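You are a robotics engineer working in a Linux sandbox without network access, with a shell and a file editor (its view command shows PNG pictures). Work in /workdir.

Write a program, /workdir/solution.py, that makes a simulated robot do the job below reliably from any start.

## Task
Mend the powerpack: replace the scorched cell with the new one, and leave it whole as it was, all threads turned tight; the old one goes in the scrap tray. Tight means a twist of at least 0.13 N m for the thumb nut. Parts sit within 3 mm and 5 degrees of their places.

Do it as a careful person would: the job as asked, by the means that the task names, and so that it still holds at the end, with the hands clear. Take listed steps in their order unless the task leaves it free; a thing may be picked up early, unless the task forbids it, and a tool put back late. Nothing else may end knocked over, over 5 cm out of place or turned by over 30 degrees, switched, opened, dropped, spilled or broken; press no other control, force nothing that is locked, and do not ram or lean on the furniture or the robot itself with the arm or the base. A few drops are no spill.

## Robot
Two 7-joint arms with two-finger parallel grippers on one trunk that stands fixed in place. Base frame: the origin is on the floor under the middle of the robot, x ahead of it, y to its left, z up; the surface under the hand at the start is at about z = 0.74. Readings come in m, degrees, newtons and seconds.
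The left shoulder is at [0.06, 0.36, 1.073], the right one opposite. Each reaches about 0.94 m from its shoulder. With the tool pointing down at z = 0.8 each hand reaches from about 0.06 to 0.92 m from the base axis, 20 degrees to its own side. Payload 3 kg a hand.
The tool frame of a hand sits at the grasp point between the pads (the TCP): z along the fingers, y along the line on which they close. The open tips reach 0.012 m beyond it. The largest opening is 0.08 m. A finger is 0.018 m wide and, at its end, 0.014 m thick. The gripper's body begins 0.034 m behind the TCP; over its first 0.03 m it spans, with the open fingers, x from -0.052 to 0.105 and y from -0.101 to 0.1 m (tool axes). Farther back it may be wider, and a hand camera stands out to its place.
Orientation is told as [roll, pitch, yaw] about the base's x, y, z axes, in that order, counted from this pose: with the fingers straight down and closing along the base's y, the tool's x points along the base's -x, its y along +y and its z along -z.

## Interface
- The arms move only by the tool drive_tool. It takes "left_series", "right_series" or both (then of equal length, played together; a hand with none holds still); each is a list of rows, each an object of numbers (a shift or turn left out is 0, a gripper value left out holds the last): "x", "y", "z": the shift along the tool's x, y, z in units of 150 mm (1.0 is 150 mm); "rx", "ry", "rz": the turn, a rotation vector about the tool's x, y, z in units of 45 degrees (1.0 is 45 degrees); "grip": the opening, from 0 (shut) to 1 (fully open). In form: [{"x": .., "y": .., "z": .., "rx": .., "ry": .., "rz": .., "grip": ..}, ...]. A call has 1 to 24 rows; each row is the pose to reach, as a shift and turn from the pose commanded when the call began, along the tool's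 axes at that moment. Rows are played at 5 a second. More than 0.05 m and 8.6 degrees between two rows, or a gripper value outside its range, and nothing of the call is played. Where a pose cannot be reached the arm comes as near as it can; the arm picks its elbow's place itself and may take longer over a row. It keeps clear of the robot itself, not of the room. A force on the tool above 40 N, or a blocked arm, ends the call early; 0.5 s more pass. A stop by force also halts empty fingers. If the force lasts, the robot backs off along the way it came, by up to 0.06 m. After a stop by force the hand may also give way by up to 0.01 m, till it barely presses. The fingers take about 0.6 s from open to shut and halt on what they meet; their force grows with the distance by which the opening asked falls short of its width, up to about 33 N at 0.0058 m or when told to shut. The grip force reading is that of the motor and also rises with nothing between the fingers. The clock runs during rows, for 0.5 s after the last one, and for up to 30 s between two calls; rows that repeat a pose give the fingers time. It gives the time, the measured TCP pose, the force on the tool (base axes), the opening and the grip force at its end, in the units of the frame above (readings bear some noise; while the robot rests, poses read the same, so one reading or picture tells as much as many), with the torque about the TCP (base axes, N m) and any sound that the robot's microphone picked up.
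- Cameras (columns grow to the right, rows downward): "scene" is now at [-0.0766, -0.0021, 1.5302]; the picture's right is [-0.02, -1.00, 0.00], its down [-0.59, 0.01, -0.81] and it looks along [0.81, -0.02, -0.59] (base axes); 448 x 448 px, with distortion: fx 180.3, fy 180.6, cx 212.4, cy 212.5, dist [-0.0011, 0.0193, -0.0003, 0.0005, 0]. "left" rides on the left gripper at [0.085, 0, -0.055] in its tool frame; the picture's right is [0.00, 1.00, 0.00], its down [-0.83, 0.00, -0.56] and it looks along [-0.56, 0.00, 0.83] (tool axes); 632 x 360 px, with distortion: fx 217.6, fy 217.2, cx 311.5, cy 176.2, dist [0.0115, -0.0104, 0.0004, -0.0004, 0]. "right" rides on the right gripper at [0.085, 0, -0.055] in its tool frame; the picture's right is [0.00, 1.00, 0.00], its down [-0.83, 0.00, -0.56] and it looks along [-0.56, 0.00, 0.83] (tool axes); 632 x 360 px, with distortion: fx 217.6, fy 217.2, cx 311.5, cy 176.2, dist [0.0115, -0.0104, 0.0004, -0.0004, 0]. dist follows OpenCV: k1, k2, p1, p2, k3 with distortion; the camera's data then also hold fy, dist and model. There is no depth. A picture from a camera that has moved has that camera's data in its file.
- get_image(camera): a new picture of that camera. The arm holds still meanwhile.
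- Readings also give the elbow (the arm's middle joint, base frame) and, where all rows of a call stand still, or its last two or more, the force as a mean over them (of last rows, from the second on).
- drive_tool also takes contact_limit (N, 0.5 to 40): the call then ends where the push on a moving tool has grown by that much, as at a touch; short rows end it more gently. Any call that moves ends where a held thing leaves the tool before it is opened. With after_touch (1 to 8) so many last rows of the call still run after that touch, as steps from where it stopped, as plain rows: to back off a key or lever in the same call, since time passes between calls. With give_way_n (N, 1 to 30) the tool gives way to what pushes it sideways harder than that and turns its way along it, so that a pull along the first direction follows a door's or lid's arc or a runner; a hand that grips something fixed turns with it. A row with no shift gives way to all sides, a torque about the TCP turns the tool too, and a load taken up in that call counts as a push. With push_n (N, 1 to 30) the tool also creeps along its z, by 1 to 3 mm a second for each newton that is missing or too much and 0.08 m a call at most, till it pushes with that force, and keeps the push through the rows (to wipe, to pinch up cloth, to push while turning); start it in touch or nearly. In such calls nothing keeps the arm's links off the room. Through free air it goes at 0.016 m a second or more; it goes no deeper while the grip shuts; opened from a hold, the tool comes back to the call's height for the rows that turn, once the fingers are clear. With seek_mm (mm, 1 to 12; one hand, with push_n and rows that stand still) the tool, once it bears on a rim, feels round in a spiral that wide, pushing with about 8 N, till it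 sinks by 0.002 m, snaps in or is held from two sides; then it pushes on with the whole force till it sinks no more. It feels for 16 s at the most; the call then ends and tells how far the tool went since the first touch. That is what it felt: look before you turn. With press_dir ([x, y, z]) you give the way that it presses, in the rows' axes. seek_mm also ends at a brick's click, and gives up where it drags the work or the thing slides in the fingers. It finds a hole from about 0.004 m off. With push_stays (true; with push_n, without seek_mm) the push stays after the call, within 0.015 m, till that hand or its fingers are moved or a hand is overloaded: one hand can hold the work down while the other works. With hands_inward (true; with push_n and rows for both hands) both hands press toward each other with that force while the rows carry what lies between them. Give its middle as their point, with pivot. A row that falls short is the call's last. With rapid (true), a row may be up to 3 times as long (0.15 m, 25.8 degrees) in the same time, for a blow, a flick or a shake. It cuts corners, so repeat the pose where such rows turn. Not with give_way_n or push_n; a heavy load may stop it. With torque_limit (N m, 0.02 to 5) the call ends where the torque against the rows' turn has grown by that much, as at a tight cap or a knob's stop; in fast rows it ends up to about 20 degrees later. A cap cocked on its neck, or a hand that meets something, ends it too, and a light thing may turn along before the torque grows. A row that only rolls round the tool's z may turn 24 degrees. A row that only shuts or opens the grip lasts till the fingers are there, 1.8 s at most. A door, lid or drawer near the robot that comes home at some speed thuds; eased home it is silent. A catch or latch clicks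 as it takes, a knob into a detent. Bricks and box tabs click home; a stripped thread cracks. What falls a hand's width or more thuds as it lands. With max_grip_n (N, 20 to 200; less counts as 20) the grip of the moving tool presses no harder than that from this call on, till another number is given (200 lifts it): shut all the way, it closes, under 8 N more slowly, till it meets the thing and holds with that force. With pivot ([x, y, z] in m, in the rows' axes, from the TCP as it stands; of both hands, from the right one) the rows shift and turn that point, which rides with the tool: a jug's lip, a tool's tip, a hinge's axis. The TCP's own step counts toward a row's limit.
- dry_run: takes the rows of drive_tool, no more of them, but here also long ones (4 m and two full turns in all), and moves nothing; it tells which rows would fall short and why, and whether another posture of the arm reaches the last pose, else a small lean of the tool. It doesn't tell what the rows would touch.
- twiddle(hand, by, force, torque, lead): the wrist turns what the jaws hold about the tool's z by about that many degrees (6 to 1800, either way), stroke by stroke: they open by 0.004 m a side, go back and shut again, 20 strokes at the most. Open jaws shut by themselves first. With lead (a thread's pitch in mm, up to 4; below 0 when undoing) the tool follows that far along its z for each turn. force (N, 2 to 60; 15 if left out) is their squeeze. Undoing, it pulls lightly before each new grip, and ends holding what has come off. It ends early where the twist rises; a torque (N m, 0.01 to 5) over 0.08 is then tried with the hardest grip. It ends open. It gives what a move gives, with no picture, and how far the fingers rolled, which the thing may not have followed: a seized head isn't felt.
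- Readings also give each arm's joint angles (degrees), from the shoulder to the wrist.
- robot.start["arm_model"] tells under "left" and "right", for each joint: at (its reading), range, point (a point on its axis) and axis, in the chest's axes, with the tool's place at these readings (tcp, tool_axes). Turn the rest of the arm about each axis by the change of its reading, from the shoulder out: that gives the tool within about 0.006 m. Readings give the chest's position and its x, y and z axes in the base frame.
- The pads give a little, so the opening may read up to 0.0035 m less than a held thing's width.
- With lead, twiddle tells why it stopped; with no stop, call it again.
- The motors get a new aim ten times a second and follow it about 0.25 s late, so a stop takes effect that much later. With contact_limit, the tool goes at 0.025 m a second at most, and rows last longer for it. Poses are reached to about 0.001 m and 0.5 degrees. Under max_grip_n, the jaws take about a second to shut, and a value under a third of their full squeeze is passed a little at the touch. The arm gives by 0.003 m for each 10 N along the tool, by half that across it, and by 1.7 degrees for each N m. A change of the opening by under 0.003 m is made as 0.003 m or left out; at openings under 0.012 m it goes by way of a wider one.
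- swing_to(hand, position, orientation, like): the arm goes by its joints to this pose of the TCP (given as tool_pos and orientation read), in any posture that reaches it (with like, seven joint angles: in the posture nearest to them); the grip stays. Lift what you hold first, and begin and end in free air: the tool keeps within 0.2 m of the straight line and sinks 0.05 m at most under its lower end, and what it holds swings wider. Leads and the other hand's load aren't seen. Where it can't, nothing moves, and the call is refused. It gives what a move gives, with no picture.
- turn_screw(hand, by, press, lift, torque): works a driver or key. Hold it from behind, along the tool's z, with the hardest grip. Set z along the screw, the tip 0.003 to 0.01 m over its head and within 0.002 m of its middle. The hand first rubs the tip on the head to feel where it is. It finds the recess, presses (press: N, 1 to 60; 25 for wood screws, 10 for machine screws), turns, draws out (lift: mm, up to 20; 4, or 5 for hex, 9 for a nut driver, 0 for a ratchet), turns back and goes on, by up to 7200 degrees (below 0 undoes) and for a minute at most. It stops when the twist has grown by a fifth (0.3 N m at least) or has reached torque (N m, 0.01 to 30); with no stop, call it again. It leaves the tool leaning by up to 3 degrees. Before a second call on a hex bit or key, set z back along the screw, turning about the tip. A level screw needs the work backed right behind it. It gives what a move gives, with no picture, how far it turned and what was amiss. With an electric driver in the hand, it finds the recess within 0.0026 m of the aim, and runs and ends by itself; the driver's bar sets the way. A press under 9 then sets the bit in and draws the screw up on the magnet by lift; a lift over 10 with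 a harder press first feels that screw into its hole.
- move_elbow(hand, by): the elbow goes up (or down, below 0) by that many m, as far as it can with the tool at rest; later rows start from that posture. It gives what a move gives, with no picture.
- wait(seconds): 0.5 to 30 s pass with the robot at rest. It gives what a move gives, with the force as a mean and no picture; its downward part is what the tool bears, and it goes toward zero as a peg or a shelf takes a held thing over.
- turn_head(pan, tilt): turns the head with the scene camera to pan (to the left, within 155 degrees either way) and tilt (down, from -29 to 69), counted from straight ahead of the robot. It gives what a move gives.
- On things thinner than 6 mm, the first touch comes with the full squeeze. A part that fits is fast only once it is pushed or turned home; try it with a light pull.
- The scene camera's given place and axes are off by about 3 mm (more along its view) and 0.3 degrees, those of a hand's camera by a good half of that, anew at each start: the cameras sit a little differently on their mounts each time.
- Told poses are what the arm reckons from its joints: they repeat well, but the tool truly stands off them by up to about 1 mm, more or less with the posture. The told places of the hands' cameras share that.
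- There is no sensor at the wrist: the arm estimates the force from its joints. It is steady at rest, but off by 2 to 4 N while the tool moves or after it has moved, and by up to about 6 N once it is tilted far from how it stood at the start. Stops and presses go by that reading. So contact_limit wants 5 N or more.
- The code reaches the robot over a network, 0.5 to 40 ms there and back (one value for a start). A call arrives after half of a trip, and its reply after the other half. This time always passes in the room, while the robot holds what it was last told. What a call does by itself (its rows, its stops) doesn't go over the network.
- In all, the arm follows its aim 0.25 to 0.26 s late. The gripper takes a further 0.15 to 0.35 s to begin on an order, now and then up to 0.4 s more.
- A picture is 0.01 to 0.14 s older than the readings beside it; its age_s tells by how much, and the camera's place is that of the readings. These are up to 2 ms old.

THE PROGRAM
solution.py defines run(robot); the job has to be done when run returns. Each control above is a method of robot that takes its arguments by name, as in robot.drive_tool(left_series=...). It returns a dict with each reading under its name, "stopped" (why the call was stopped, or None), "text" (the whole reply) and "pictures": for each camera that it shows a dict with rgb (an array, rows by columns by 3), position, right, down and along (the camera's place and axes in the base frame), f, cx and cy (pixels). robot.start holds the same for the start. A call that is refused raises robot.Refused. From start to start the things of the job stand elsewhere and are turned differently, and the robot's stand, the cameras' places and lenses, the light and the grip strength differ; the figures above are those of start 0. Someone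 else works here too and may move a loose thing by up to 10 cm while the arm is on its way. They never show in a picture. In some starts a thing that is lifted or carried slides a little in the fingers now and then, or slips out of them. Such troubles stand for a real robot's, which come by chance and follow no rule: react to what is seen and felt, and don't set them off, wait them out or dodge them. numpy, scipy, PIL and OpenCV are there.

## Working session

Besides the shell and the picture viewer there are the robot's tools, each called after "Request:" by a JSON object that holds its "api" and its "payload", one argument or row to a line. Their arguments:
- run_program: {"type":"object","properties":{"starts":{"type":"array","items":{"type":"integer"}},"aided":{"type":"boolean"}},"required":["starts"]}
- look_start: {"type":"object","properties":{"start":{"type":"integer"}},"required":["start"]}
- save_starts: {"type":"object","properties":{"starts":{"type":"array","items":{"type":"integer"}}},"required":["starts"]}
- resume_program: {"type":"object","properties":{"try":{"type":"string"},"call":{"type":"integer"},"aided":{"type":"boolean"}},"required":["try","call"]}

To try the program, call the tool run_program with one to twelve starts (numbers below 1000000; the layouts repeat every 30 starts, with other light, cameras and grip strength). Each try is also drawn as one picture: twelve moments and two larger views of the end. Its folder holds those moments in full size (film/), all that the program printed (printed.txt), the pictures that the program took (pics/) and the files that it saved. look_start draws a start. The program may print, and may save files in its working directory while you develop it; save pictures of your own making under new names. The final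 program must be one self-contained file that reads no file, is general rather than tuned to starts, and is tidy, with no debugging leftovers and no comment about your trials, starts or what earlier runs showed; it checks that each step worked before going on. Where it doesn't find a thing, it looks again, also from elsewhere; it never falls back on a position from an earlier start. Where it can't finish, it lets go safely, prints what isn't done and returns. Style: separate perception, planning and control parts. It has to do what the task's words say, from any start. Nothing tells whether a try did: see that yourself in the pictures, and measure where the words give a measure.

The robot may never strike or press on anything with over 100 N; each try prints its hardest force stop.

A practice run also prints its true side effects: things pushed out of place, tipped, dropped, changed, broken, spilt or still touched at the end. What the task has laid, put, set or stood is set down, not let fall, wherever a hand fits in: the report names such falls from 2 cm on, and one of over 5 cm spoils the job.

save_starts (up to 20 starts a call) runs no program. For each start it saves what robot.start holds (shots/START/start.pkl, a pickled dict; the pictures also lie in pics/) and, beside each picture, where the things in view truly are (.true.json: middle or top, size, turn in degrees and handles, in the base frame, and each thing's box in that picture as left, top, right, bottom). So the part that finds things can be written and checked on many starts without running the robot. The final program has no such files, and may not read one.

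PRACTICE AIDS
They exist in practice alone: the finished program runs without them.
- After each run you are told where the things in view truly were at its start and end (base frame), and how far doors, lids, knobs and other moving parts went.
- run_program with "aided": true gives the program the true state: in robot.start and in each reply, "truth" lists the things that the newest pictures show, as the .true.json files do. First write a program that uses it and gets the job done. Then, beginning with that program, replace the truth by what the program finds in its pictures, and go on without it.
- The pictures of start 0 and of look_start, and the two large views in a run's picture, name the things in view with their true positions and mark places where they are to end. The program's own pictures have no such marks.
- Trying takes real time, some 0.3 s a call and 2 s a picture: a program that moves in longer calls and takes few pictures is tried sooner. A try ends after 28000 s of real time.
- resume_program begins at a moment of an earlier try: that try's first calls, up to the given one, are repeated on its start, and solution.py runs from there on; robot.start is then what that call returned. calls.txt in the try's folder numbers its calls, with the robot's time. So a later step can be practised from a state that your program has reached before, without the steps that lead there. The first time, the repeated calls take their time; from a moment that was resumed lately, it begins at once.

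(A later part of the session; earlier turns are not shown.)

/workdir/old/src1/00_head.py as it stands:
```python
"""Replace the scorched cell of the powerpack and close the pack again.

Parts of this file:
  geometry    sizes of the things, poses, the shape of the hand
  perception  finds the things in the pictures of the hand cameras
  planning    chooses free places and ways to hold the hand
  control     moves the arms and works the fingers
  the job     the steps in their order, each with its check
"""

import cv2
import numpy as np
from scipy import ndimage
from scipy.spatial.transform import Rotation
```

View /workdir/v/a.png

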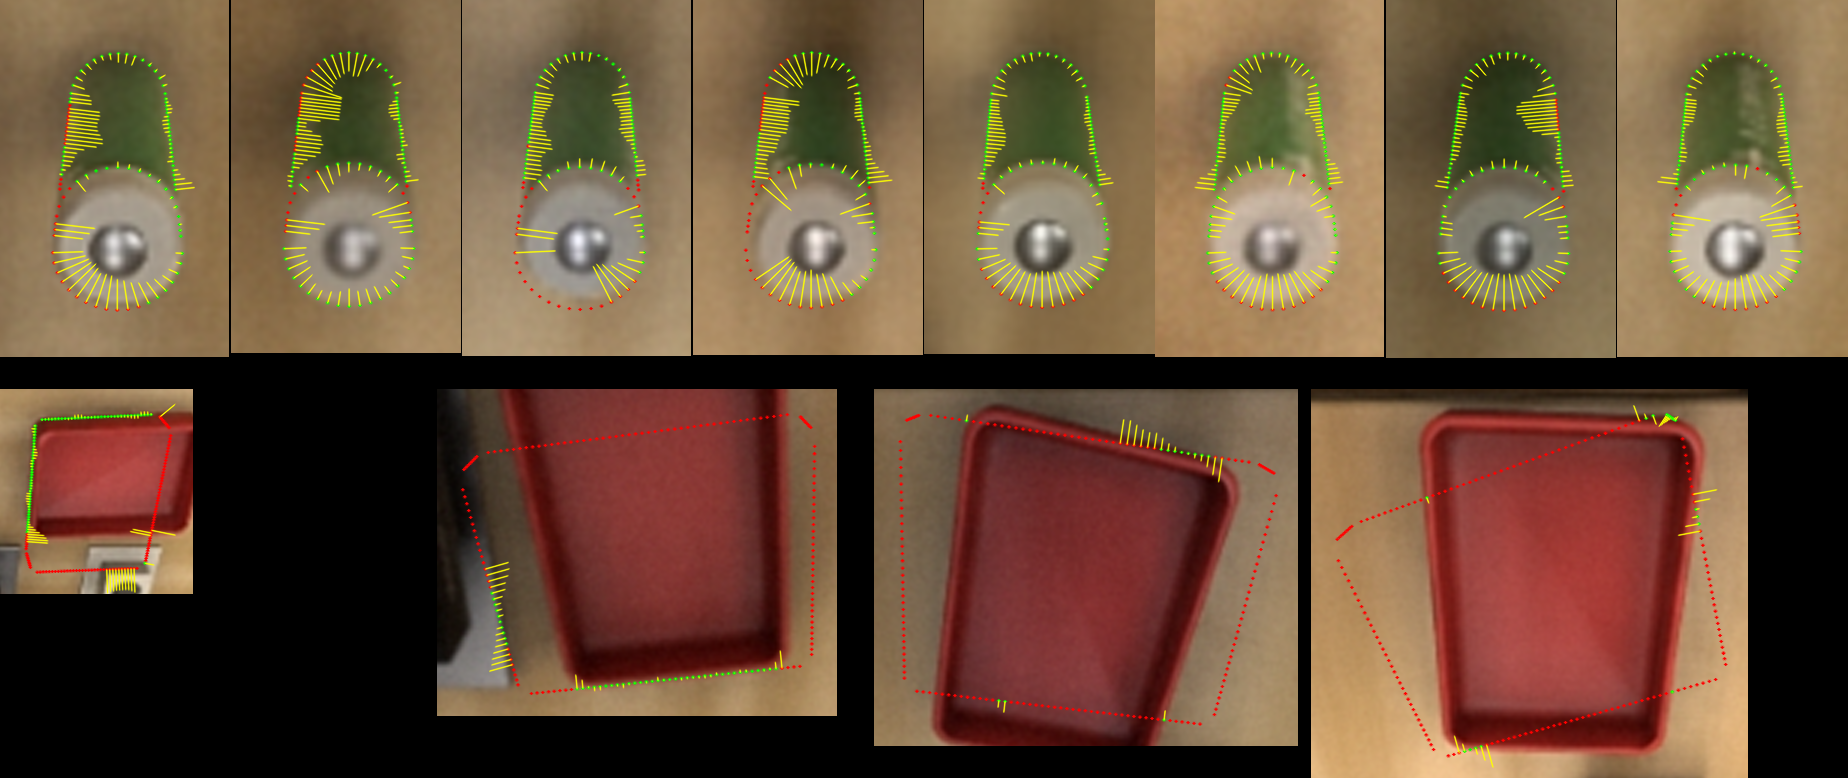

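```bash
cd /workdir && ls && wc -l src/*.py && cat mk.sh && cat src/00_head.py src/10_geometry.py
```

```text
__pycache__
dev
mk.sh
mont.py
old
pics
runs
shots
solution.py
src
start0
tab.py
v
   18 src/00_head.py
  276 src/10_geometry.py
  284 src/20_percept.py
  103 src/30_plan.py
  143 src/40_control.py
  347 src/50_job.py
 1171 total
#!/bin/sh
cd /workdir; cat src/*.py > solution.py
[ "$1" = dev ] && cat dev/hook.py $2 >> solution.py
python3 -m py_compile solution.py && wc -l solution.py
"""Replace the scorched cell of the powerpack and close the pack again.

Parts of this file:
  geometry    poses, and the sizes, shapes and colours of the things
  perception  finds the things in the pictures of the hand cameras
  planning    chooses free places and ways to hold the hand
  control     moves the arms and works the fingers
  the job     the steps in their order, each with its check
"""

import copy
from functools import partial

import cv2
import numpy as np
from scipy import ndimage
from scipy.spatial.transform import Rotation

# ======================================================================== geometry
# Lengths are in m and angles in degrees. A pose is [x, y, z, roll, pitch, yaw]. A thing's own frame
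# has its origin in the middle of its underside and x along its length. A hand's frame has its origin
# at the TCP, z from the fingertips toward the wrist, and the camera on the side of -x.

TABLE = 0.74
ENDS = (-1, 1)
STUD_X, STUD_TOP = 0.063, 0.099
SOCKET_X = (-0.0338, -0.0113, 0.0113, 0.0338)
SOCKET_FLOOR, HOLDER_TOP = 0.008, 0.030
CELL_RADIUS, CELL_NECK, CELL_TOP = 0.009, 0.057, 0.0645
COVER_SEAT, COVER_HEIGHT, FRAME_HEIGHT = 0.066, 0.024, 0.009
NUT_SEAT, NUT_HEIGHT, NUT_RADIUS = 0.090, 0.013, 0.01025
TRAY_FLOOR = 0.004
THREAD_PITCH, THREAD_LENGTH = 0.0008, 0.005


def turned(roll, pitch, yaw):
    """The rotation by these angles about the x, y and z axes, in that order."""
    angles = np.radians([roll, pitch, yaw])
    (cr, cp, cy), (sr, sp, sy) = np.cos(angles), np.sin(angles)
    return np.array([[cy * cp, cy * sp * sr - sy * cr, cy * sp * cr + sy * sr],
                     [sy * cp, sy * sp * sr + cy * cr, sy * sp * cr - cy * sr],
                     [-sp, cp * sr, cp * cr]])


def nearest_turn(angle, wanted, period):
    """The angle, changed by whole periods so that it lies nearest to the wanted one."""
    return angle + period * np.round((wanted - angle) / period)


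def at(x=0.0, y=0.0, z=0.0, roll=0.0, pitch=0.0, yaw=0.0):
    return np.array([x, y, z, roll, pitch, yaw], float)


def to_base(pose, points):
    """Points given in the frame of the pose, in the frame in which the pose is given."""
    return np.asarray(points, float) @ turned(*pose[3:]).T + pose[:3]


def to_own(pose, points):
    return (np.asarray(points, float) - pose[:3]) @ turned(*pose[3:])


def pose_of(position, axes):
    roll, pitch, yaw = np.degrees([np.arctan2(axes[2, 1], axes[2, 2]), np.arcsin(np.clip(-axes[2, 0], -1, 1)),
                                   np.arctan2(axes[1, 0], axes[0, 0])])
    return at(*position, roll, pitch, nearest_turn(yaw, 90, 360))


def compose(frame, pose):
    """A pose given in the frame, in the frame in which that is given."""
    return pose_of(to_base(frame, pose[:3]), turned(*frame[3:]) @ turned(*pose[3:]))


def relative(frame, pose):
    return pose_of(to_own(frame, pose[:3]), turned(*frame[3:]).T @ turned(*pose[3:]))


def apart(one, other):
    """The level distance of two poses or places."""
    return np.linalg.norm(np.asarray(one)[..., :2] - np.asarray(other)[..., :2], axis=-1)


def unit(vectors):
    return vectors / np.maximum(np.linalg.norm(vectors, axis=-1, keepdims=True), 1e-12)


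def lattice(xs, ys, zs):
    return np.stack(np.meshgrid(xs, ys, zs, indexing="ij"), axis=-1).reshape(-1, 3)


def ring(radius, z, x=0.0, count=12):
    angle = np.linspace(0, 2 * np.pi, count, endpoint=False)
    return np.stack([x + radius * np.cos(angle), radius * np.sin(angle), np.full(count, z)], axis=1)


def border(length, width, z, count=28):
    """Points all round a level rectangle."""
    steps = np.linspace(0, 2 * (length + width), count, endpoint=False)
    corners = np.cumsum([0, length, width, length, width])
    x, y = np.interp(steps, corners, [-1, 1, 1, -1, -1]), np.interp(steps, corners, [-1, -1, 1, 1, -1])
    return np.stack([x * length / 2, y * width / 2, np.full(count, z)], axis=1)


class Solid:
    """A part of a thing. Its `trait` is what it has more of than its surroundings in a picture
    (None: it only hides others); `rim` uses the edge of its top instead of its silhouette."""

    SPACING = 0.002

    def __init__(self, x, low, high, trait, rim):
        self.x, self.low, self.high, self.trait, self.rim = x, low, high, trait, rim

    @staticmethod
    def _span(start, ray, low, high):
        ray = np.where(np.abs(ray) < 1e-9, 1e-9, ray)
        a, b = (low - start) / ray, (high - start) / ray
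        return np.minimum(a, b), np.maximum(a, b)

    def hides(self, eye, points, margin):
        """Which points lie behind this solid, grown by the margin."""
        ray = points - eye
        enter, leave = self._span(eye[2], ray[:, 2], self.low - margin, self.high + margin)
        side_enter, side_leave = self._side_span(eye[:2] - (self.x, 0.0), ray[:, :2], margin)
        enter, leave = np.maximum(enter, side_enter), np.minimum(leave, side_leave)
        return (enter < leave) & (leave > 0) & (enter < 1 - 2 * abs(margin) / np.linalg.norm(ray, axis=1))


class Box(Solid):
    def __init__(self, length, width, low, high, trait, rim=False, rounding=0.0):
        super().__init__(0.0, low, high, trait, rim)
        self.half = np.array([length, width, high - low]) / 2
        self.rounding = rounding
        self.hull = lattice([-length / 2, length / 2], [-width / 2, width / 2], [low, high])

    def _side_span(self, start, ray, margin):
        enter, leave = self._span(start, ray, -self.half[:2] - margin, self.half[:2] + margin)
        return enter.max(axis=1), leave.min(axis=1)

    def outline(self, eye):
        """Points of the outline as seen from the eye, its direction there and the way outward."""
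        middle, core, axes = np.array([0.0, 0.0, (self.low + self.high) / 2]), self.half - self.rounding, np.eye(3)
        strokes = []
        for along, a, b in ((0, 1, 2), (1, 0, 2), (2, 0, 1)):
            steps = np.arange(-core[along] + self.SPACING, core[along] - self.SPACING / 2, self.SPACING)
            for sign_a, sign_b in ((1, 1), (1, -1), (-1, 1), (-1, -1)):
                face_a, face_b = sign_a * axes[a], sign_b * axes[b]
                corner = middle + core * (face_a + face_b)
                if self.rim:
                    wanted, outward = b == 2 and sign_b > 0, face_a
                else:
                    wanted, outward = (face_a @ (eye - corner)) * (face_b @ (eye - corner)) < 0, face_a + face_b
                if wanted and len(steps):
                    points = corner + steps[:, None] * axes[along]
                    normal = unit(np.cross(axes[along], eye - points))
                    normal *= np.sign(normal @ outward)[:, None]
                    strokes.append((points + self.rounding * normal, np.tile(axes[along], (len(steps), 1)), normal))
        return [np.concatenate(column) for column in zip(*strokes)]


class Drum(Solid):
    def __init__(self, x, radius, low, high, trait, rim=False):
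        super().__init__(x, low, high, trait, rim)
        self.radius = radius
        self.hull = np.concatenate([ring(radius, low, x), ring(radius, high, x)])

    def _side_span(self, start, ray, margin):
        a, b = np.maximum((ray ** 2).sum(axis=1), 1e-12), ray @ start
        root = np.sqrt(np.maximum(b * b - a * (start @ start - (self.radius + margin) ** 2), 0.0))
        return (-b - root) / a, (-b + root) / a

    def outline(self, eye):
        """Points of the outline as seen from the eye, its direction there and the way outward."""
        axis, up = np.array([self.x, 0.0, 0.0]), np.array([0.0, 0.0, 1.0])
        angle = np.linspace(0, 2 * np.pi, max(12, int(8 * self.radius / self.SPACING)), endpoint=False)
        spoke = np.stack([np.cos(angle), np.sin(angle), 0 * angle], axis=1)
        facing = spoke @ (eye - axis) > self.radius
        strokes = []
        for height, end_seen in ((self.high, eye[2] > self.high), (self.low, eye[2] < self.low)):
            wanted = np.full(len(angle), height == self.high) if self.rim else facing != end_seen
            strokes.append((axis + self.radius * spoke[wanted] + height * up, np.cross(up, spoke[wanted]), spoke[wanted]))
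        distance = np.linalg.norm((eye - axis)[:2])
        if not self.rim and distance > self.radius:
            heights = np.arange(self.low + self.SPACING, self.high - self.SPACING / 2, self.SPACING)
            for sign in (-1, 1):
                side = np.arctan2(eye[1], eye[0] - self.x) + sign * np.arccos(self.radius / distance)
                normal = np.tile([np.cos(side), np.sin(side), 0.0], (len(heights), 1))
                strokes.append((axis + self.radius * normal + heights[:, None] * up, np.tile(up, (len(heights), 1)), normal))
        return [np.concatenate(column) for column in zip(*strokes)]


def nut_shape(x=0.0, low=0.0):
    top = low + NUT_HEIGHT
    return [Drum(x, NUT_RADIUS, low, top, "pale", rim=True), Drum(x, 0.0026, top, top, "dark", rim=True)]


def cell_shape(x=0.0, low=0.0, scorched=False):
    return [Drum(x, CELL_RADIUS, low, low + CELL_NECK, "dark" if scorched else "green"),
            Drum(x, CELL_RADIUS, low + CELL_NECK, low + CELL_TOP, "dark" if scorched else "pale", rim=scorched)]


def cover_shape(low=0.0):
    seam = low + FRAME_HEIGHT
    return [Box(0.146, 0.034, low, seam, None), Box(0.1563, 0.044, seam - 0.001, low + COVER_HEIGHT, "dark", rounding=0.0019)]


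class Thing:
    """A thing of the job; its pose is where it was last seen on the table, else None.

    period    the turn after which it has the same outline; 0 if it is round
    rests     (height of its origin, pitch) for each way in which it may lie on the table
    shape     its solids
    marks     (colour, least share, points): what a picture has to show where it is
    width     its size between the fingers
    hold_at   the height of the TCP over its underside when it is held
    headroom  the height to be kept free over it"""

    period, headroom = 0, 0.0
    rests = ((TABLE, 0.0),)

    def __init__(self, name):
        self.name, self.pose = name, None

    @property
    def hull(self):
        return np.concatenate([solid.hull for solid in self.shape])


class Nut(Thing):
    width, hold_at = 2 * NUT_RADIUS, 0.0135
    shape = nut_shape()
    marks = (("pale", 0.6, ring(0.0068, NUT_HEIGHT)), ("no pale", 0.5, ring(0.018, 0.009)))


class Cell(Thing):
    width, hold_at = 2 * CELL_RADIUS, 0.063
    rests = ((TABLE, 0.0), (TABLE + CELL_RADIUS, 90.0))

    def __init__(self, name, scorched=False):
        super().__init__(name)
        self.shape = cell_shape(scorched=scorched)
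        self.marks = (("brown" if scorched else "green", 0.35, lattice([0.0], [0.0], np.linspace(0.004, 0.034, 7))),
                      ("no ground" if scorched else "pale", 0.4, ring(0.006, CELL_TOP)), ("ground", 0.3, ring(0.018, 0.02)))


class Cover(Thing):
    """The contact lid with the cell frame under it. Its lettering is on the side of its +x."""

    period, width, hold_at = 180, 0.044, 0.0225
    shape = cover_shape()
    marks = (("dark", 0.7, border(0.10, 0.034, COVER_HEIGHT, 10)), ("wood", 0.4, border(0.18, 0.07, COVER_HEIGHT, 14)),
             ("dark", 0.75, border(0.146, 0.034, COVER_HEIGHT)))
    LETTERING = lattice(np.linspace(0.012, 0.036, 13), np.linspace(-0.011, 0.011, 12), [COVER_HEIGHT])


class Tray(Thing):
    period, headroom = 180, 0.07
    shape = [Box(0.100, 0.075, 0.0, 0.025, "red", rounding=0.002)]
    marks = (("red", 0.5, border(0.05, 0.04, 0.015, 8)), ("red", 0.6, border(0.09, 0.065, 0.025)),
             ("no red", 0.5, border(0.116, 0.091, 0.025)))


class Pack(Thing):
    """The powerpack with what is on it: `cells` tells for each filled socket whether its cell is
    scorched, `nuts` for each end with a nut how high that stands above its seat."""

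    period = 180

    def __init__(self, name):
        super().__init__(name)
        self.covered, self.cells, self.nuts = True, dict.fromkeys(range(len(SOCKET_X)), False), dict.fromkeys(ENDS, 0.0)

    @property
    def shape(self):
        solids = [Box(0.154, 0.0546, 0.0, SOCKET_FLOOR, "pale", rim=True), Box(0.104, 0.030, SOCKET_FLOOR, HOLDER_TOP, "dark")]
        for end in ENDS:
            solids += [Drum(end * STUD_X, 0.0045, SOCKET_FLOOR, 0.045, None), Drum(end * STUD_X, 0.0025, 0.045, STUD_TOP, None)]
        for socket, scorched in self.cells.items():
            solids += cell_shape(SOCKET_X[socket], SOCKET_FLOOR, scorched)
        for end, rise in self.nuts.items():
            solids += nut_shape(end * STUD_X, NUT_SEAT + rise)
        return solids + (cover_shape(COVER_SEAT) if self.covered else [])

    @property
    def marks(self):
        if not self.covered:
            tops = [ring(0.006, SOCKET_FLOOR + CELL_TOP, SOCKET_X[socket], 6)
                    for socket, scorched in self.cells.items() if not scorched]
            return [("no wood", 0.75, border(0.10, 0.04, SOCKET_FLOOR, 10)), ("pale", 0.4, np.concatenate(tops)),
                    ("no wood", 0.75, border(0.144, 0.046, SOCKET_FLOOR))]
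        nuts = [("pale", 0.4, ring(0.0068, NUT_SEAT + NUT_HEIGHT + rise, end * STUD_X, 8)) for end, rise in self.nuts.items()]
        return [("dark", 0.7, border(0.08, 0.034, NUT_SEAT, 10)), *nuts, ("wood", 0.15, border(0.18, 0.07, NUT_SEAT, 14)),
                ("dark", 0.6, border(0.148, 0.036, NUT_SEAT))]
```

```bash
cd /workdir && cat src/20_percept.py
```

```text
# ====================================================================== perception


def ramp(values, low, high):
    return np.clip((values - low) / (high - low), 0.0, 1.0)


class View:
    """One picture of a hand camera, taken with the hand at `frame`. `mount` is the shift and the turn,
    in its own axes, by which the camera is off its told place on the hand."""

    EYE = np.array([-0.085, 0.0, 0.055])
    AXES = np.array([[0.0, 1.0, 0.0], [0.82687, 0.0, 0.56239], [0.56239, 0.0, -0.82687]])

    def __init__(self, picture, frame, mount, gap):
        self.frame, self.mount = frame.copy(), mount.copy()
        self.focal = np.array([picture["f"], picture.get("fy", picture["f"])])
        self.centre = np.array([picture["cx"], picture["cy"]]) - 0.5
        self.lens = picture.get("dist", [0.0] * 5)
        rgb = np.asarray(picture["rgb"], np.float32)
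        self.clear = self._beside_fingers(rgb.shape[:2], gap)
        self._read_colours(rgb)

    def _beside_fingers(self, size, gap):
        clear = np.ones(size, np.uint8)
        inner = gap / 2 * self.focal[0] / 0.118 - 5
        for side in (-1, 1):
            corners = np.array([(inner, 52), (inner + 58, 52), (inner + 175, 190), (inner + 20, 190), (inner, 125)])
            cv2.fillPoly(clear, [np.int32(self.centre + corners * (side, 1))], 0)
        clear[:2], clear[-14:], clear[:, :2], clear[:, -2:] = 0, 0, 0, 0
        return clear.astype(np.float32)

    def _read_colours(self, rgb):
        """Traits (for edges) and shares from 0 to 1 (for areas), with the wood as the colour standard."""
        smooth = cv2.GaussianBlur(rgb, (0, 0), 0.7)
        r, g, b = np.log(smooth + 8).transpose(2, 0, 1)
        wood = (r - g > 0.05) & (r - g < 0.4) & (g - b > 0.2) & (g - b < 0.8) & (g > np.log(70)) & (self.clear > 0)
        if wood.mean() > 0.03:
            smooth *= np.array([190.0, 156.0, 103.0], np.float32) / np.median(smooth[wood], axis=0)
        red, green, blue = smooth.transpose(2, 0, 1)
        r, g, b = np.log(smooth + 8).transpose(2, 0, 1)
        self.traits = {"dark": -red, "pale": 1.5 * blue - 0.6 * red, "green": 1.6 * (green - 0.8 * red - 0.2 * blue),
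                       "red": 1.5 * (red - 1.25 * green)}
        brightest = smooth.max(axis=2)
        self.shares = {
            "dark": ramp(brightest, 115, 85) * ramp(r - g, 0.45, 0.3) * ramp(g - r, 0.3, 0.15),
            "pale": ramp(blue, 65, 95) * ramp(r - b, 0.38, 0.22) * ramp(np.abs(r - g), 0.25, 0.15),
            "green": ramp(np.minimum(g - r, g - b), 0.05, 0.22),
            "red": ramp(r - g, 0.5, 0.75) * ramp(g - b, 0.45, 0.3),
            "brown": ramp(brightest, 115, 90) * ramp(r - g, 0.15, 0.28) * ramp(g - b, 0.1, 0.25),
            "wood": ramp(r - g, 0.04, 0.1) * ramp(r - g, 0.42, 0.34) * ramp(g - b, 0.16, 0.24) * ramp(g - b, 0.85, 0.75)
            * ramp(green, 50, 65),
        }
        self.shares["ground"] = np.maximum(self.shares["wood"], self.shares["red"])
        self.shares["table"] = self.shares["wood"] * ramp(green, 90, 100)

    def in_hand(self):
        """The same view, in the frame of the hand."""
        twin = copy.copy(self)
        twin.frame = at()
        return twin

    def without(self, points):
        """The same view, less what lies within the outline of these points."""
        twin = copy.copy(self)
        twin.clear = self.clear * ~self.silhouette(points, 4)
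        return twin

    def placed(self, change=0.0):
        """The camera's place and its axes (as rows), with a change of its mount."""
        mount = self.mount + change
        return to_base(self.frame, self.EYE + mount[:3] @ self.AXES), turned(*mount[3:]) @ self.AXES @ turned(*self.frame[3:]).T

    def project(self, points, change=0.0):
        eye, axes = self.placed(change)
        local = (points - eye) @ axes.T
        depth = np.maximum(local[..., 2], 1e-4)
        x, y = np.clip(local[..., 0] / depth, -1.7, 1.7), np.clip(local[..., 1] / depth, -1.1, 1.1)
        k1, k2, p1, p2, k3 = self.lens
        r2 = x * x + y * y
        radial = 1 + r2 * (k1 + r2 * (k2 + r2 * k3))
        bent = np.stack([x * radial + 2 * p1 * x * y + p2 * (r2 + 2 * x * x),
                         y * radial + p1 * (r2 + 2 * y * y) + 2 * p2 * x * y], axis=-1)
        return bent * self.focal + self.centre

    @staticmethod
    def sample(image, pixels):
        if pixels.size == 0:
            return np.zeros(pixels.shape[:-1], np.float32)
        grid = pixels.astype(np.float32).reshape(pixels.shape[0], -1, 2)
        return cv2.remap(image, grid, None, cv2.INTER_LINEAR, borderValue=0).reshape(pixels.shape[:-1])

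    def share(self, colour, points):
        """How much of a colour (or "no" colour) shows at each set of points; nan where most are out of view."""
        u, v = np.moveaxis(np.rint(self.project(points)).astype(int), -1, 0)
        pixels = np.clip(v, 0, self.clear.shape[0] - 1), np.clip(u, 0, self.clear.shape[1] - 1)
        seen = self.clear[pixels]
        share = (self.shares[colour.split()[-1]][pixels] * seen).sum(axis=-1) / np.maximum(seen.sum(axis=-1), 1)
        return np.where(seen.mean(axis=-1) > 0.45, 1 - share if colour.startswith("no ") else share, np.nan)

    def silhouette(self, points, grown=0):
        """The pixels within the outline of these points, grown by so many."""
        mask = np.zeros(self.clear.shape, np.uint8)
        cv2.fillConvexPoly(mask, cv2.convexHull(np.int32(np.rint(self.project(points) * 8))), 1, shift=3)
        return cv2.dilate(mask, cv2.getStructuringElement(cv2.MORPH_ELLIPSE, (2 * grown + 1,) * 2)) > 0

    def halo(self, points):
        """How much bare ground shows just outside the outline of these points."""
        around = self.silhouette(points, 5) & ~self.silhouette(points, 2) & (self.clear > 0)
        return float(self.shares["ground"][around].mean()) if around.any() else 0.0


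class Edges:
    """The outline of a shape in one view, and where the picture shows it within `reach` pixels."""

    FAINT, STRONG = 3.0, 12.0

    def __init__(self, view, shape, pose, change, reach):
        self.view = view
        eye = view.placed(change)[0]
        own_eye = to_own(pose, eye)
        found = []
        for solid in (solid for solid in shape if solid.trait):
            points, along, outward = solid.outline(own_eye)
            seen = np.ones(len(points), bool)
            for other in (other for other in shape if other is not solid and other.high > other.low):
                seen &= ~other.hides(own_eye, points, 0.0008 if solid.high <= other.low + 1e-6 or other.trait is None else -0.0003)
            pixels, ahead, beside = (view.project(to_base(pose, points + 1e-4 * way), change) for way in (0, along, outward))
            normal = unit((ahead - pixels)[:, ::-1] * (1, -1))
            normal *= np.sign((normal * (beside - pixels)).sum(axis=1))[:, None]
            seen &= view.sample(view.clear, pixels) > 0.99
            length = np.linalg.norm(ahead - pixels, axis=1) * Solid.SPACING / 1e-4
            offset, strength = self._search(view.traits[solid.trait], pixels[seen], normal[seen], reach)
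            found.append((points[seen], pixels[seen], normal[seen], offset, strength, np.clip(length[seen] / 2, 0.1, 1.0)))
        self.points, self.pixels, self.normal, self.offset, self.strength, self.size = map(np.concatenate, zip(*found))

    def _search(self, trait, pixels, normal, reach):
        steps = np.arange(-reach - 1.5, reach + 1.6, 0.5)
        line = pixels[:, None] + steps[:, None] * normal[:, None]
        aside = normal[:, None, ::-1] * (1, -1)
        inside = self.view.sample(self.view.clear, line) > 0.99
        profile = sum(self.view.sample(trait, line + shift * aside) for shift in (-1, 0, 1)) / 3
        fall = (profile[:, :-4] - profile[:, 4:]) / 2 * (inside[:, :-4] & inside[:, 4:])
        steps = steps[2:-2]
        peak = (fall[:, 1:-1] >= fall[:, :-2]) & (fall[:, 1:-1] > fall[:, 2:])
        merit = np.sqrt(np.maximum(fall[:, 1:-1], 0)) * peak * (1 - 0.5 * (steps[1:-1] / reach) ** 2)
        best, rows = merit.argmax(axis=1) + 1, np.arange(len(pixels))
        before, top, after = (fall[rows, best + shift] for shift in (-1, 0, 1))
        offset = steps[best] + 0.25 * (before - after) / np.minimum(before - 2 * top + after, -1e-6)
        return np.clip(offset, -reach, reach), ramp(top, self.FAINT, self.STRONG) * (merit[rows, best - 1] > 0)

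    def misfit(self, pose, change):
        moved = self.view.project(to_base(pose, self.points), change) - self.pixels
        return (moved * self.normal).sum(axis=1) - self.offset


class Fit:
    """The pose at which a shape's outline lies on the edges of the views.

    `free` tells how far each part of the pose may be from the guess, `mount_free` the same for the
    camera's mount. `support` is the share of the outline that the pictures bear out."""

    FLAT = (0.02, 0.02, 0, 0, 0, 20)
    ROUND = (0.02, 0.02, 0, 0, 0, 0)
    NUDGE = np.array([1e-4] * 3 + [0.02] * 3 + [1e-4] * 3 + [0.02] * 3)

    def __init__(self, views, shape, guess, free=FLAT, mount_free=(0,) * 6, reaches=(9, 6, 4, 3, 2)):
        start = np.concatenate([guess, np.zeros(6)])
        spread = np.concatenate([free, mount_free]).astype(float)
        state, used = start.copy(), np.flatnonzero(spread)
        for reach in (*reaches, None):
            edges = [Edges(view, shape, state[:6], state[6:], reach or 2) for view in views]
            strength, size = (np.concatenate([getattr(e, name) for e in edges]) for name in ("strength", "size"))

            def misfit(values):
                return np.concatenate([e.misfit(values[:6], values[6:]) for e in edges])

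            error = misfit(state)
            if reach is None or not len(error) or not len(used):
                continue
            slopes = np.stack([(misfit(state + self.NUDGE * np.eye(12)[k]) - error) / self.NUDGE[k] for k in used], axis=1)
            slopes, off, step = slopes * spread[used], (state - start)[used] / spread[used], np.zeros(len(used))
            for width in reach * np.array([2.0, 1.2, 0.8, 0.6, 0.6]):
                weight = strength * size * np.clip(1 - ((error + slopes @ step) / width) ** 2, 0, 1) ** 2
                weighted = slopes.T * weight
                step = -np.linalg.solve(weighted @ slopes + np.eye(len(used)), weighted @ error + off)
            state[used] += step * spread[used]
        self.pose, self.mount_change, self.edges = state[:6], state[6:], edges
        self.seen = float(size.sum())
        self.support = float((size * np.sqrt(strength) * (np.abs(error) < 1.2)).sum() / max(self.seen, 8.0))


def marked_poses(view, thing, places, count=3):
    """The best few poses over these places of the table at which the view shows the thing's marks."""
    found, marks = [], thing.marks
    colour, least, points = marks[0]
    anchor = np.array([0.0, 0.0, points[:, 2].mean()])
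    for height, pitch in thing.rests:
        level = height + (turned(0.0, pitch, 0.0) @ anchor)[2]
        anchors = np.column_stack([places, np.full(len(places), level)])
        anchors = anchors[view.share(colour, anchors[:, None] + points[::3] * 0.3 - anchor * 0.3) >= least / 2]
        period = 360 if pitch else thing.period
        for yaw in np.arange(0, period, 7.5) if period else [0.0]:
            axes = turned(0.0, pitch, yaw)
            origins, score = anchors - axes @ anchor, np.zeros(len(anchors))
            for mark_colour, mark_least, mark_points in marks:
                share = view.share(mark_colour, origins[:, None] + mark_points @ axes.T)
                origins, score = origins[share >= mark_least], (score + share)[share >= mark_least]
            found += [(score[k], np.array([*origins[k], 0.0, pitch, yaw])) for k in np.argsort(-score)[:60]]
    best = []
    for _, pose in sorted(found, key=lambda entry: -entry[0]):
        alike = [other for other in best if other[4] == pose[4]]
        if len(alike) < count and all(np.linalg.norm(pose[:2] - other[:2]) > 0.015 for other in alike):
            best.append(pose)
    return best


def recognise(view, thing, guess, reaches=(9, 6, 4, 3, 2)):
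    """How surely the view shows the thing near the guessed pose (0: not at all), and its pose there."""
    fit = Fit([view], thing.shape, guess, Fit.FLAT if thing.period or guess[4] else Fit.ROUND, reaches=reaches)
    shares = [view.share(colour, to_base(fit.pose, points)) - least for colour, least, points in thing.marks]
    halo = view.halo(to_base(fit.pose, thing.hull))
    return (fit.support * halo if fit.support > 0.4 and halo > 0.3 and np.min(shares) >= 0 else 0.0), fit.pose


def detect(view, thing, places):
    """The surest sight of the thing over these places, as `recognise` gives it."""
    sights = [recognise(view, thing, guess, (6, 4, 3, 2)) for guess in marked_poses(view, thing, places)]
    return max(sights, key=lambda sight: sight[0] * (0.85 if sight[1][4] else 1.0), default=(0.0, None))


def read_pack(view, pack):
    """The pack as the view shows it near its last pose, with what is on it; None if it isn't there."""
    sights = []
    for covered in (True, False):
        seen = copy.copy(pack)
        seen.covered, seen.nuts = covered, {}
        sureness, seen.pose = recognise(view, seen, pack.pose)
        sights.append((sureness, seen))
    sureness, seen = max(sights, key=lambda sight: sight[0])
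    if not sureness:
        return None
    if seen.covered:
        rises = {end: read_nut(view, seen.pose, end) for end in ENDS}
        seen.nuts = {end: rise for end, rise in rises.items() if rise is not None}
    else:
        seen.cells = read_sockets(view, seen.pose)
    seen.pose = Fit([view], seen.shape, seen.pose, reaches=(3, 2)).pose
    return seen


def read_nut(view, pack_pose, end):
    """How high the nut at this end stands above its seat; None if there is none."""
    seat = compose(pack_pose, at(end * STUD_X, 0.0, NUT_SEAT))
    fit = Fit([view], Nut.shape, seat + at(z=0.003), (0.0004, 0.0004, 0.01, 0, 0, 0), reaches=(6, 4, 3, 2))
    there = fit.support > 0.4 and view.share("pale", to_base(fit.pose, ring(0.0068, NUT_HEIGHT))) > 0.5
    return fit.pose[2] - seat[2] if there else None


def read_sockets(view, pack_pose):
    """For each socket that holds a cell, whether that is scorched."""
    cells = {}
    for socket, x in enumerate(SOCKET_X):
        core = to_base(pack_pose, lattice([x - 0.003, x, x + 0.003], [0.0], np.linspace(0.026, 0.04, 6)))
        top = to_base(pack_pose, ring(0.006, SOCKET_FLOOR + CELL_TOP, x))
        if view.share("green", core) > 0.3 and view.share("pale", top) > 0.4:
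            cells[socket] = False
        elif view.share("brown", core) > 0.35:
            cells[socket] = True
    return cells


def lettered_way(view, cover_pose):
    """The cover's pose, turned so that the lettering is on the side of its +x."""
    ways = [cover_pose, compose(cover_pose, at(yaw=180))]
    return max(ways, key=lambda pose: view.sample(view.traits["pale"], view.project(to_base(pose, Cover.LETTERING))).mean())


def read_hold(view, thing, hold):
    """The fit of a held thing in the frame of the hand, from where it was held before."""
    turn = 2 if thing.period else 0
    return Fit([view.in_hand()], thing.shape, hold, (0.004, 0.0004, 0.003, 0.5, 5, turn), reaches=(14, 9, 6, 4, 3, 2))
```

```bash
cd /workdir && cat src/30_plan.py src/40_control.py
```

```text
# ======================================================================== planning

SHOULDERS = {"right": (0.06, -0.36), "left": (0.06, 0.36)}
RESTS = {"right": at(0.35, -0.50, 1.10), "left": at(0.35, 0.58, 1.10)}
VIEWPOINTS = ([at(x, y, 1.06) for x, y in ((0.40, -0.10), (0.40, 0.20), (0.56, 0.20), (0.56, -0.10))]
              + [at(x, y, 1.06, yaw=180) for x, y in ((0.58, -0.10), (0.58, 0.15), (0.42, 0.20), (0.42, -0.10))]
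              + [at(0.55, 0.20, 1.06, yaw=90), at(0.68, 0.0, 1.06, yaw=90), at(0.50, -0.30, 1.06)])
REACH, YAW_RANGE = 0.76, (-50.0, 230.0)
CLEAR_HEIGHT = TABLE + 0.125
FINGER_ROOM = 0.017


def reaches(side, place):
    return apart(place, SHOULDERS[side]) <= REACH


def yaws_near(wanted):
    """Yaws that the wrist can take, the nearest to the wanted one first."""
    return sorted(np.arange(-45.0, 226.0, 15.0), key=lambda yaw: abs(yaw - wanted))


def hand_points(opening):
    """Points on the lower side of the hand, in its own frame; those of its body with a margin."""
    parts = [lattice([-0.009, 0.009], [side * (opening / 2 + out) for side in ENDS for out in (0.0, thickness)], [z])
             for z, thickness in ((-0.012, 0.014), (0.008, 0.02), (0.028, 0.028))]
    parts.append(lattice([-0.03, -0.01, 0.01, 0.03], np.linspace(-0.101, 0.101, 21), [0.028]))
    parts.append(lattice(np.linspace(-0.105, 0.052, 17), [-0.02, 0.0, 0.02], [0.03, 0.07]))
    return np.concatenate(parts + [ring(0.05, 0.11), ring(0.065, 0.2)])


def hand_over(thing, pose, yaw):
    """The hand's pose at which it holds the upright thing."""
    return at(pose[0], pose[1], pose[2] + thing.hold_at, yaw=yaw)


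class Table:
    """A map of the table: where it was seen bare, and how high it is built up elsewhere."""

    STEP = 0.004
    XS, YS = np.arange(0.16, 0.96, STEP), np.arange(-0.6, 0.7, STEP)
    POINTS = lattice(XS, YS, [TABLE])

    def __init__(self, things):
        self.things = things
        self.bare = np.zeros((len(self.XS), len(self.YS)), bool)

    def note(self, view):
        self.bare |= (view.share("table", self.POINTS[:, None]) > 0.7).reshape(self.bare.shape)

    def _cells(self, points):
        cells = np.rint((points[:, :2] - self.POINTS[0, :2]) / self.STEP).astype(np.int32)
        return np.clip(cells, 0, np.array(self.bare.shape) - 1).astype(np.int32)

    def _known(self, without=()):
        heights = np.zeros(self.bare.shape, np.float32)
        for thing in (thing for thing in self.things if thing.pose is not None and thing not in without):
            for solid in thing.shape:
                hull, layer = to_base(thing.pose, solid.hull), np.zeros_like(heights)
                top = max(hull[:, 2].max() - TABLE, thing.headroom)
                cv2.fillConvexPoly(layer, cv2.convexHull(self._cells(hull)[:, ::-1].copy()), float(top))
                heights = np.maximum(heights, layer)
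        return ndimage.maximum_filter(heights, 3)

    def heights(self, without=()):
        """How high things stand. What is neither bare nor known counts as the higher the broader it is."""
        strange = ~self.bare & ~ndimage.binary_dilation(self._known() > 0, iterations=2)
        strange[:np.argmax(self.bare.sum(axis=1) > 50)] = False
        guessed = np.minimum(0.015 + 1.4 * self.STEP * ndimage.distance_transform_edt(strange), 0.28) * strange
        return np.maximum(self._known(without), guessed)

    def overlap(self, heights, hand_pose, opening):
        """How deep the hand would reach into what stands on the table."""
        points = to_base(hand_pose, hand_points(opening))
        return max(0.0, float((heights[tuple(self._cells(points).T)] + TABLE - points[:, 2]).max()))

    def freest(self, hand_poses, opening, without=()):
        """The first of these poses among those that leave the hand the most room."""
        heights = self.heights(without)
        return min(hand_poses, key=lambda pose: round(self.overlap(heights, pose, opening), 3))

    def places(self, view, thing, near=None, radius=0.2):
        """The places at which to look for the thing: not where the view shows another one."""
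        points = self.POINTS if near is None else self.POINTS[apart(self.POINTS, near) < radius]
        for other in self.things:
            if other is not thing and other.pose is not None and not other.headroom and not isinstance(thing, Pack):
                view = view.without(to_base(other.pose, other.hull))
        return points[~np.isnan(view.share("wood", points[:, None] + (0, 0, 0.015))), :2]

    def parking(self, thing, near, yaws, sides):
        """The hand's pose for setting the thing down on a free place that these arms reach."""
        heights = self.heights((thing,))
        room = self.STEP * ndimage.distance_transform_edt(self.bare & (heights == 0))
        points = self.POINTS[(room.ravel() > 0.04) & (self.POINTS[:, 0] > 0.33)][::3]
        points = points[np.all([reaches(side, points) for side in sides], axis=0)]
        for point in points[np.argsort(apart(points, near))]:
            for yaw in yaws:
                pose, hand_pose = at(*point, yaw=yaw), hand_over(thing, point, yaw)
                if (room[tuple(self._cells(to_base(pose, thing.hull)).T)].min() > 0.022
                        and self.overlap(heights, hand_pose, thing.width + 2 * FINGER_ROOM) == 0):
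                    return pose
        return None


# ========================================================================= control


class Mishap(Exception):
    """A step went wrong in a way that another try may mend."""


class Hand:
    """One arm. `pose` is where it reads to be and `aim` where it is reckoned to be commanded.
    `held` is the thing in its fingers and `hold` that thing's pose in the frame of the hand."""

    TO_TOOL = np.array([-1.0, 1.0, -1.0])
    FULL_OPENING, ROWS, SHIFT_UNIT, TURN_UNIT = 0.08, 22, 0.15, 45.0
    TOUCH = 6.0

    def __init__(self, robot, side):
        self.robot, self.side = robot, side
        self.mount, self.held, self.hold = np.zeros(6), None, None
        self._read(robot.start)
        self.aim = self.pose.copy()

    def _read(self, reply):
        self.pose = at(*reply[self.side + "_tool_pos"], *reply[self.side + "_orientation"])
        self.pose[5] = nearest_turn(self.pose[5], 90, 360)
        self.gap = reply[self.side + "_finger_gap"]

    def _drive(self, rows, end, opening=None, **options):
        """Plays rows that lead to the pose `end`; gives the reason if they were stopped."""
        if opening is not None:
            rows = [dict(row, grip=float(min(opening / self.FULL_OPENING, 1.0))) for row in rows]
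        reply = self.robot.drive_tool(**{self.side + "_series": rows}, **options)
        self._read(reply)
        self.aim = self.pose.copy() if reply["stopped"] else end.copy()
        return reply["stopped"]

    def _row(self, pose):
        shift = to_own(self.aim, pose[:3]) * self.TO_TOOL / self.SHIFT_UNIT
        turn = Rotation.from_matrix(turned(*self.aim[3:]).T @ turned(*pose[3:])).as_rotvec(degrees=True)
        return dict(zip(("x", "y", "z", "rx", "ry", "rz"), map(float, (*shift, *(turn * self.TO_TOOL / self.TURN_UNIT)))))

    def _line(self, end, step, opening=None, **options):
        way = end - self.aim
        count = int(np.ceil(max(np.linalg.norm(way[:3]) / step, np.linalg.norm(way[3:]) / 7.5, 1e-6)))
        poses = [self.aim + way * k / count for k in range(1, count + 1)] + [end]
        for first in range(0, len(poses), self.ROWS):
            part = poses[first:first + self.ROWS]
            stopped = self._drive([self._row(pose) for pose in part], part[-1], opening, **options)
            if stopped:
                return stopped
        return None

    def move(self, pose, opening=None, step=None):
        """Goes straight through free air."""
        stopped = self._line(pose, step or (0.025 if self.held else 0.04), opening)
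        if stopped or np.linalg.norm(self.pose[:3] - pose[:3]) > 0.006:
            self.aim = self.pose.copy()
            raise Mishap(f"the {self.side} hand did not get to its place ({stopped or 'out of reach'})")
        self.aim += 0.3 * (self.pose - self.aim)

    def lowest(self, pose):
        """How far the hand and what it holds reach below the TCP."""
        points = hand_points(self.gap)
        if self.held:
            points = np.concatenate([points, to_base(self.hold, self.held.hull)])
        return pose[2] - to_base(pose, points)[:, 2].min()

    def rise(self, height=0.0):
        height = max(height, CLEAR_HEIGHT + self.lowest(self.aim))
        if self.aim[2] < height - 0.002:
            self.move(at(*self.aim[:2], height, *self.aim[3:]))

    def travel(self, pose, opening=None):
        """Goes up, across and down; a short way it goes straight."""
        if apart(pose, self.aim) > 0.012 or np.abs(pose[3:] - self.aim[3:]).max() > 8:
            height = max(pose[2], CLEAR_HEIGHT + self.lowest(pose))
            self.rise(height)
            self.move(at(*pose[:2], max(height, self.aim[2]), *pose[3:]), opening)
        if np.linalg.norm(pose[:3] - self.aim[:3]) > 0.001 or opening is not None:
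            self.move(pose, opening)

    def settle(self, pose):
        """Goes to the pose and makes up for what the arm falls short by."""
        self.travel(pose)
        for _ in range(2):
            if np.linalg.norm(self.pose[:3] - pose[:3]) < 0.0004:
                break
            self.aim[:3] = self.pose[:3]
            self.move(pose)

    def lower(self, height, step=0.002):
        """Goes straight down to the height or till it touches; gives how far above it stayed."""
        for _ in range(2):
            stopped = self._line(at(*self.aim[:2], height, *self.aim[3:]), step, contact_limit=self.TOUCH)
            if not stopped or self.pose[2] < height + 0.003:
                break
            if self.held and not self.holds():
                raise Mishap(f"the {self.held.name} has left the fingers")
        return self.pose[2] - height

    def set_opening(self, opening):
        self._drive([{}], self.aim, opening)

    def holds(self):
        return abs(self.gap - self.held.width) < 0.0045

    def take(self, thing, pose):
        """Shuts the fingers on the thing, which is at this pose."""
        self.set_opening(0.0)
        self.held, self.hold = thing, relative(self.pose, pose)
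        if not self.holds():
            self.release()
            raise Mishap(f"the fingers did not get the {thing.name}")
        if not thing.period:
            self.hold[[1, 3, 5]] = 0.0

    def release(self):
        self.set_opening(self.held.width + FINGER_ROOM)
        self.held = self.hold = None

    def placing(self, pose):
        """The hand's pose that puts the held thing at this pose."""
        return compose(pose, relative(self.hold, at()))

    def roll(self, angle, opening=None):
        """Turns about the hand's own axis."""
        count = int(np.ceil(abs(angle) / 23.0))
        rows = [{"rz": float(-angle * min(k, count) / count / self.TURN_UNIT)} for k in range(count + 2)]
        stopped = self._drive([{}] + rows[1:], self.aim + at(yaw=angle), opening)
        if stopped:
            raise Mishap(f"the wrist was stopped ({stopped})")

    def tighten(self, angle, torque):
        """Turns the nut between the fingers by the angle at most; tells whether the torque was reached."""
        reply = self.robot.twiddle(hand=self.side, by=angle, force=30, torque=torque, lead=THREAD_PITCH * 1000)
        self._read(reply)
        self.aim = self.pose.copy()
        return "torque" in (reply["stopped"] or "")

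    def look(self):
        picture = self.robot.get_image(camera=self.side)["pictures"][self.side]
        return View(picture, self.pose, self.mount, self.gap)
```

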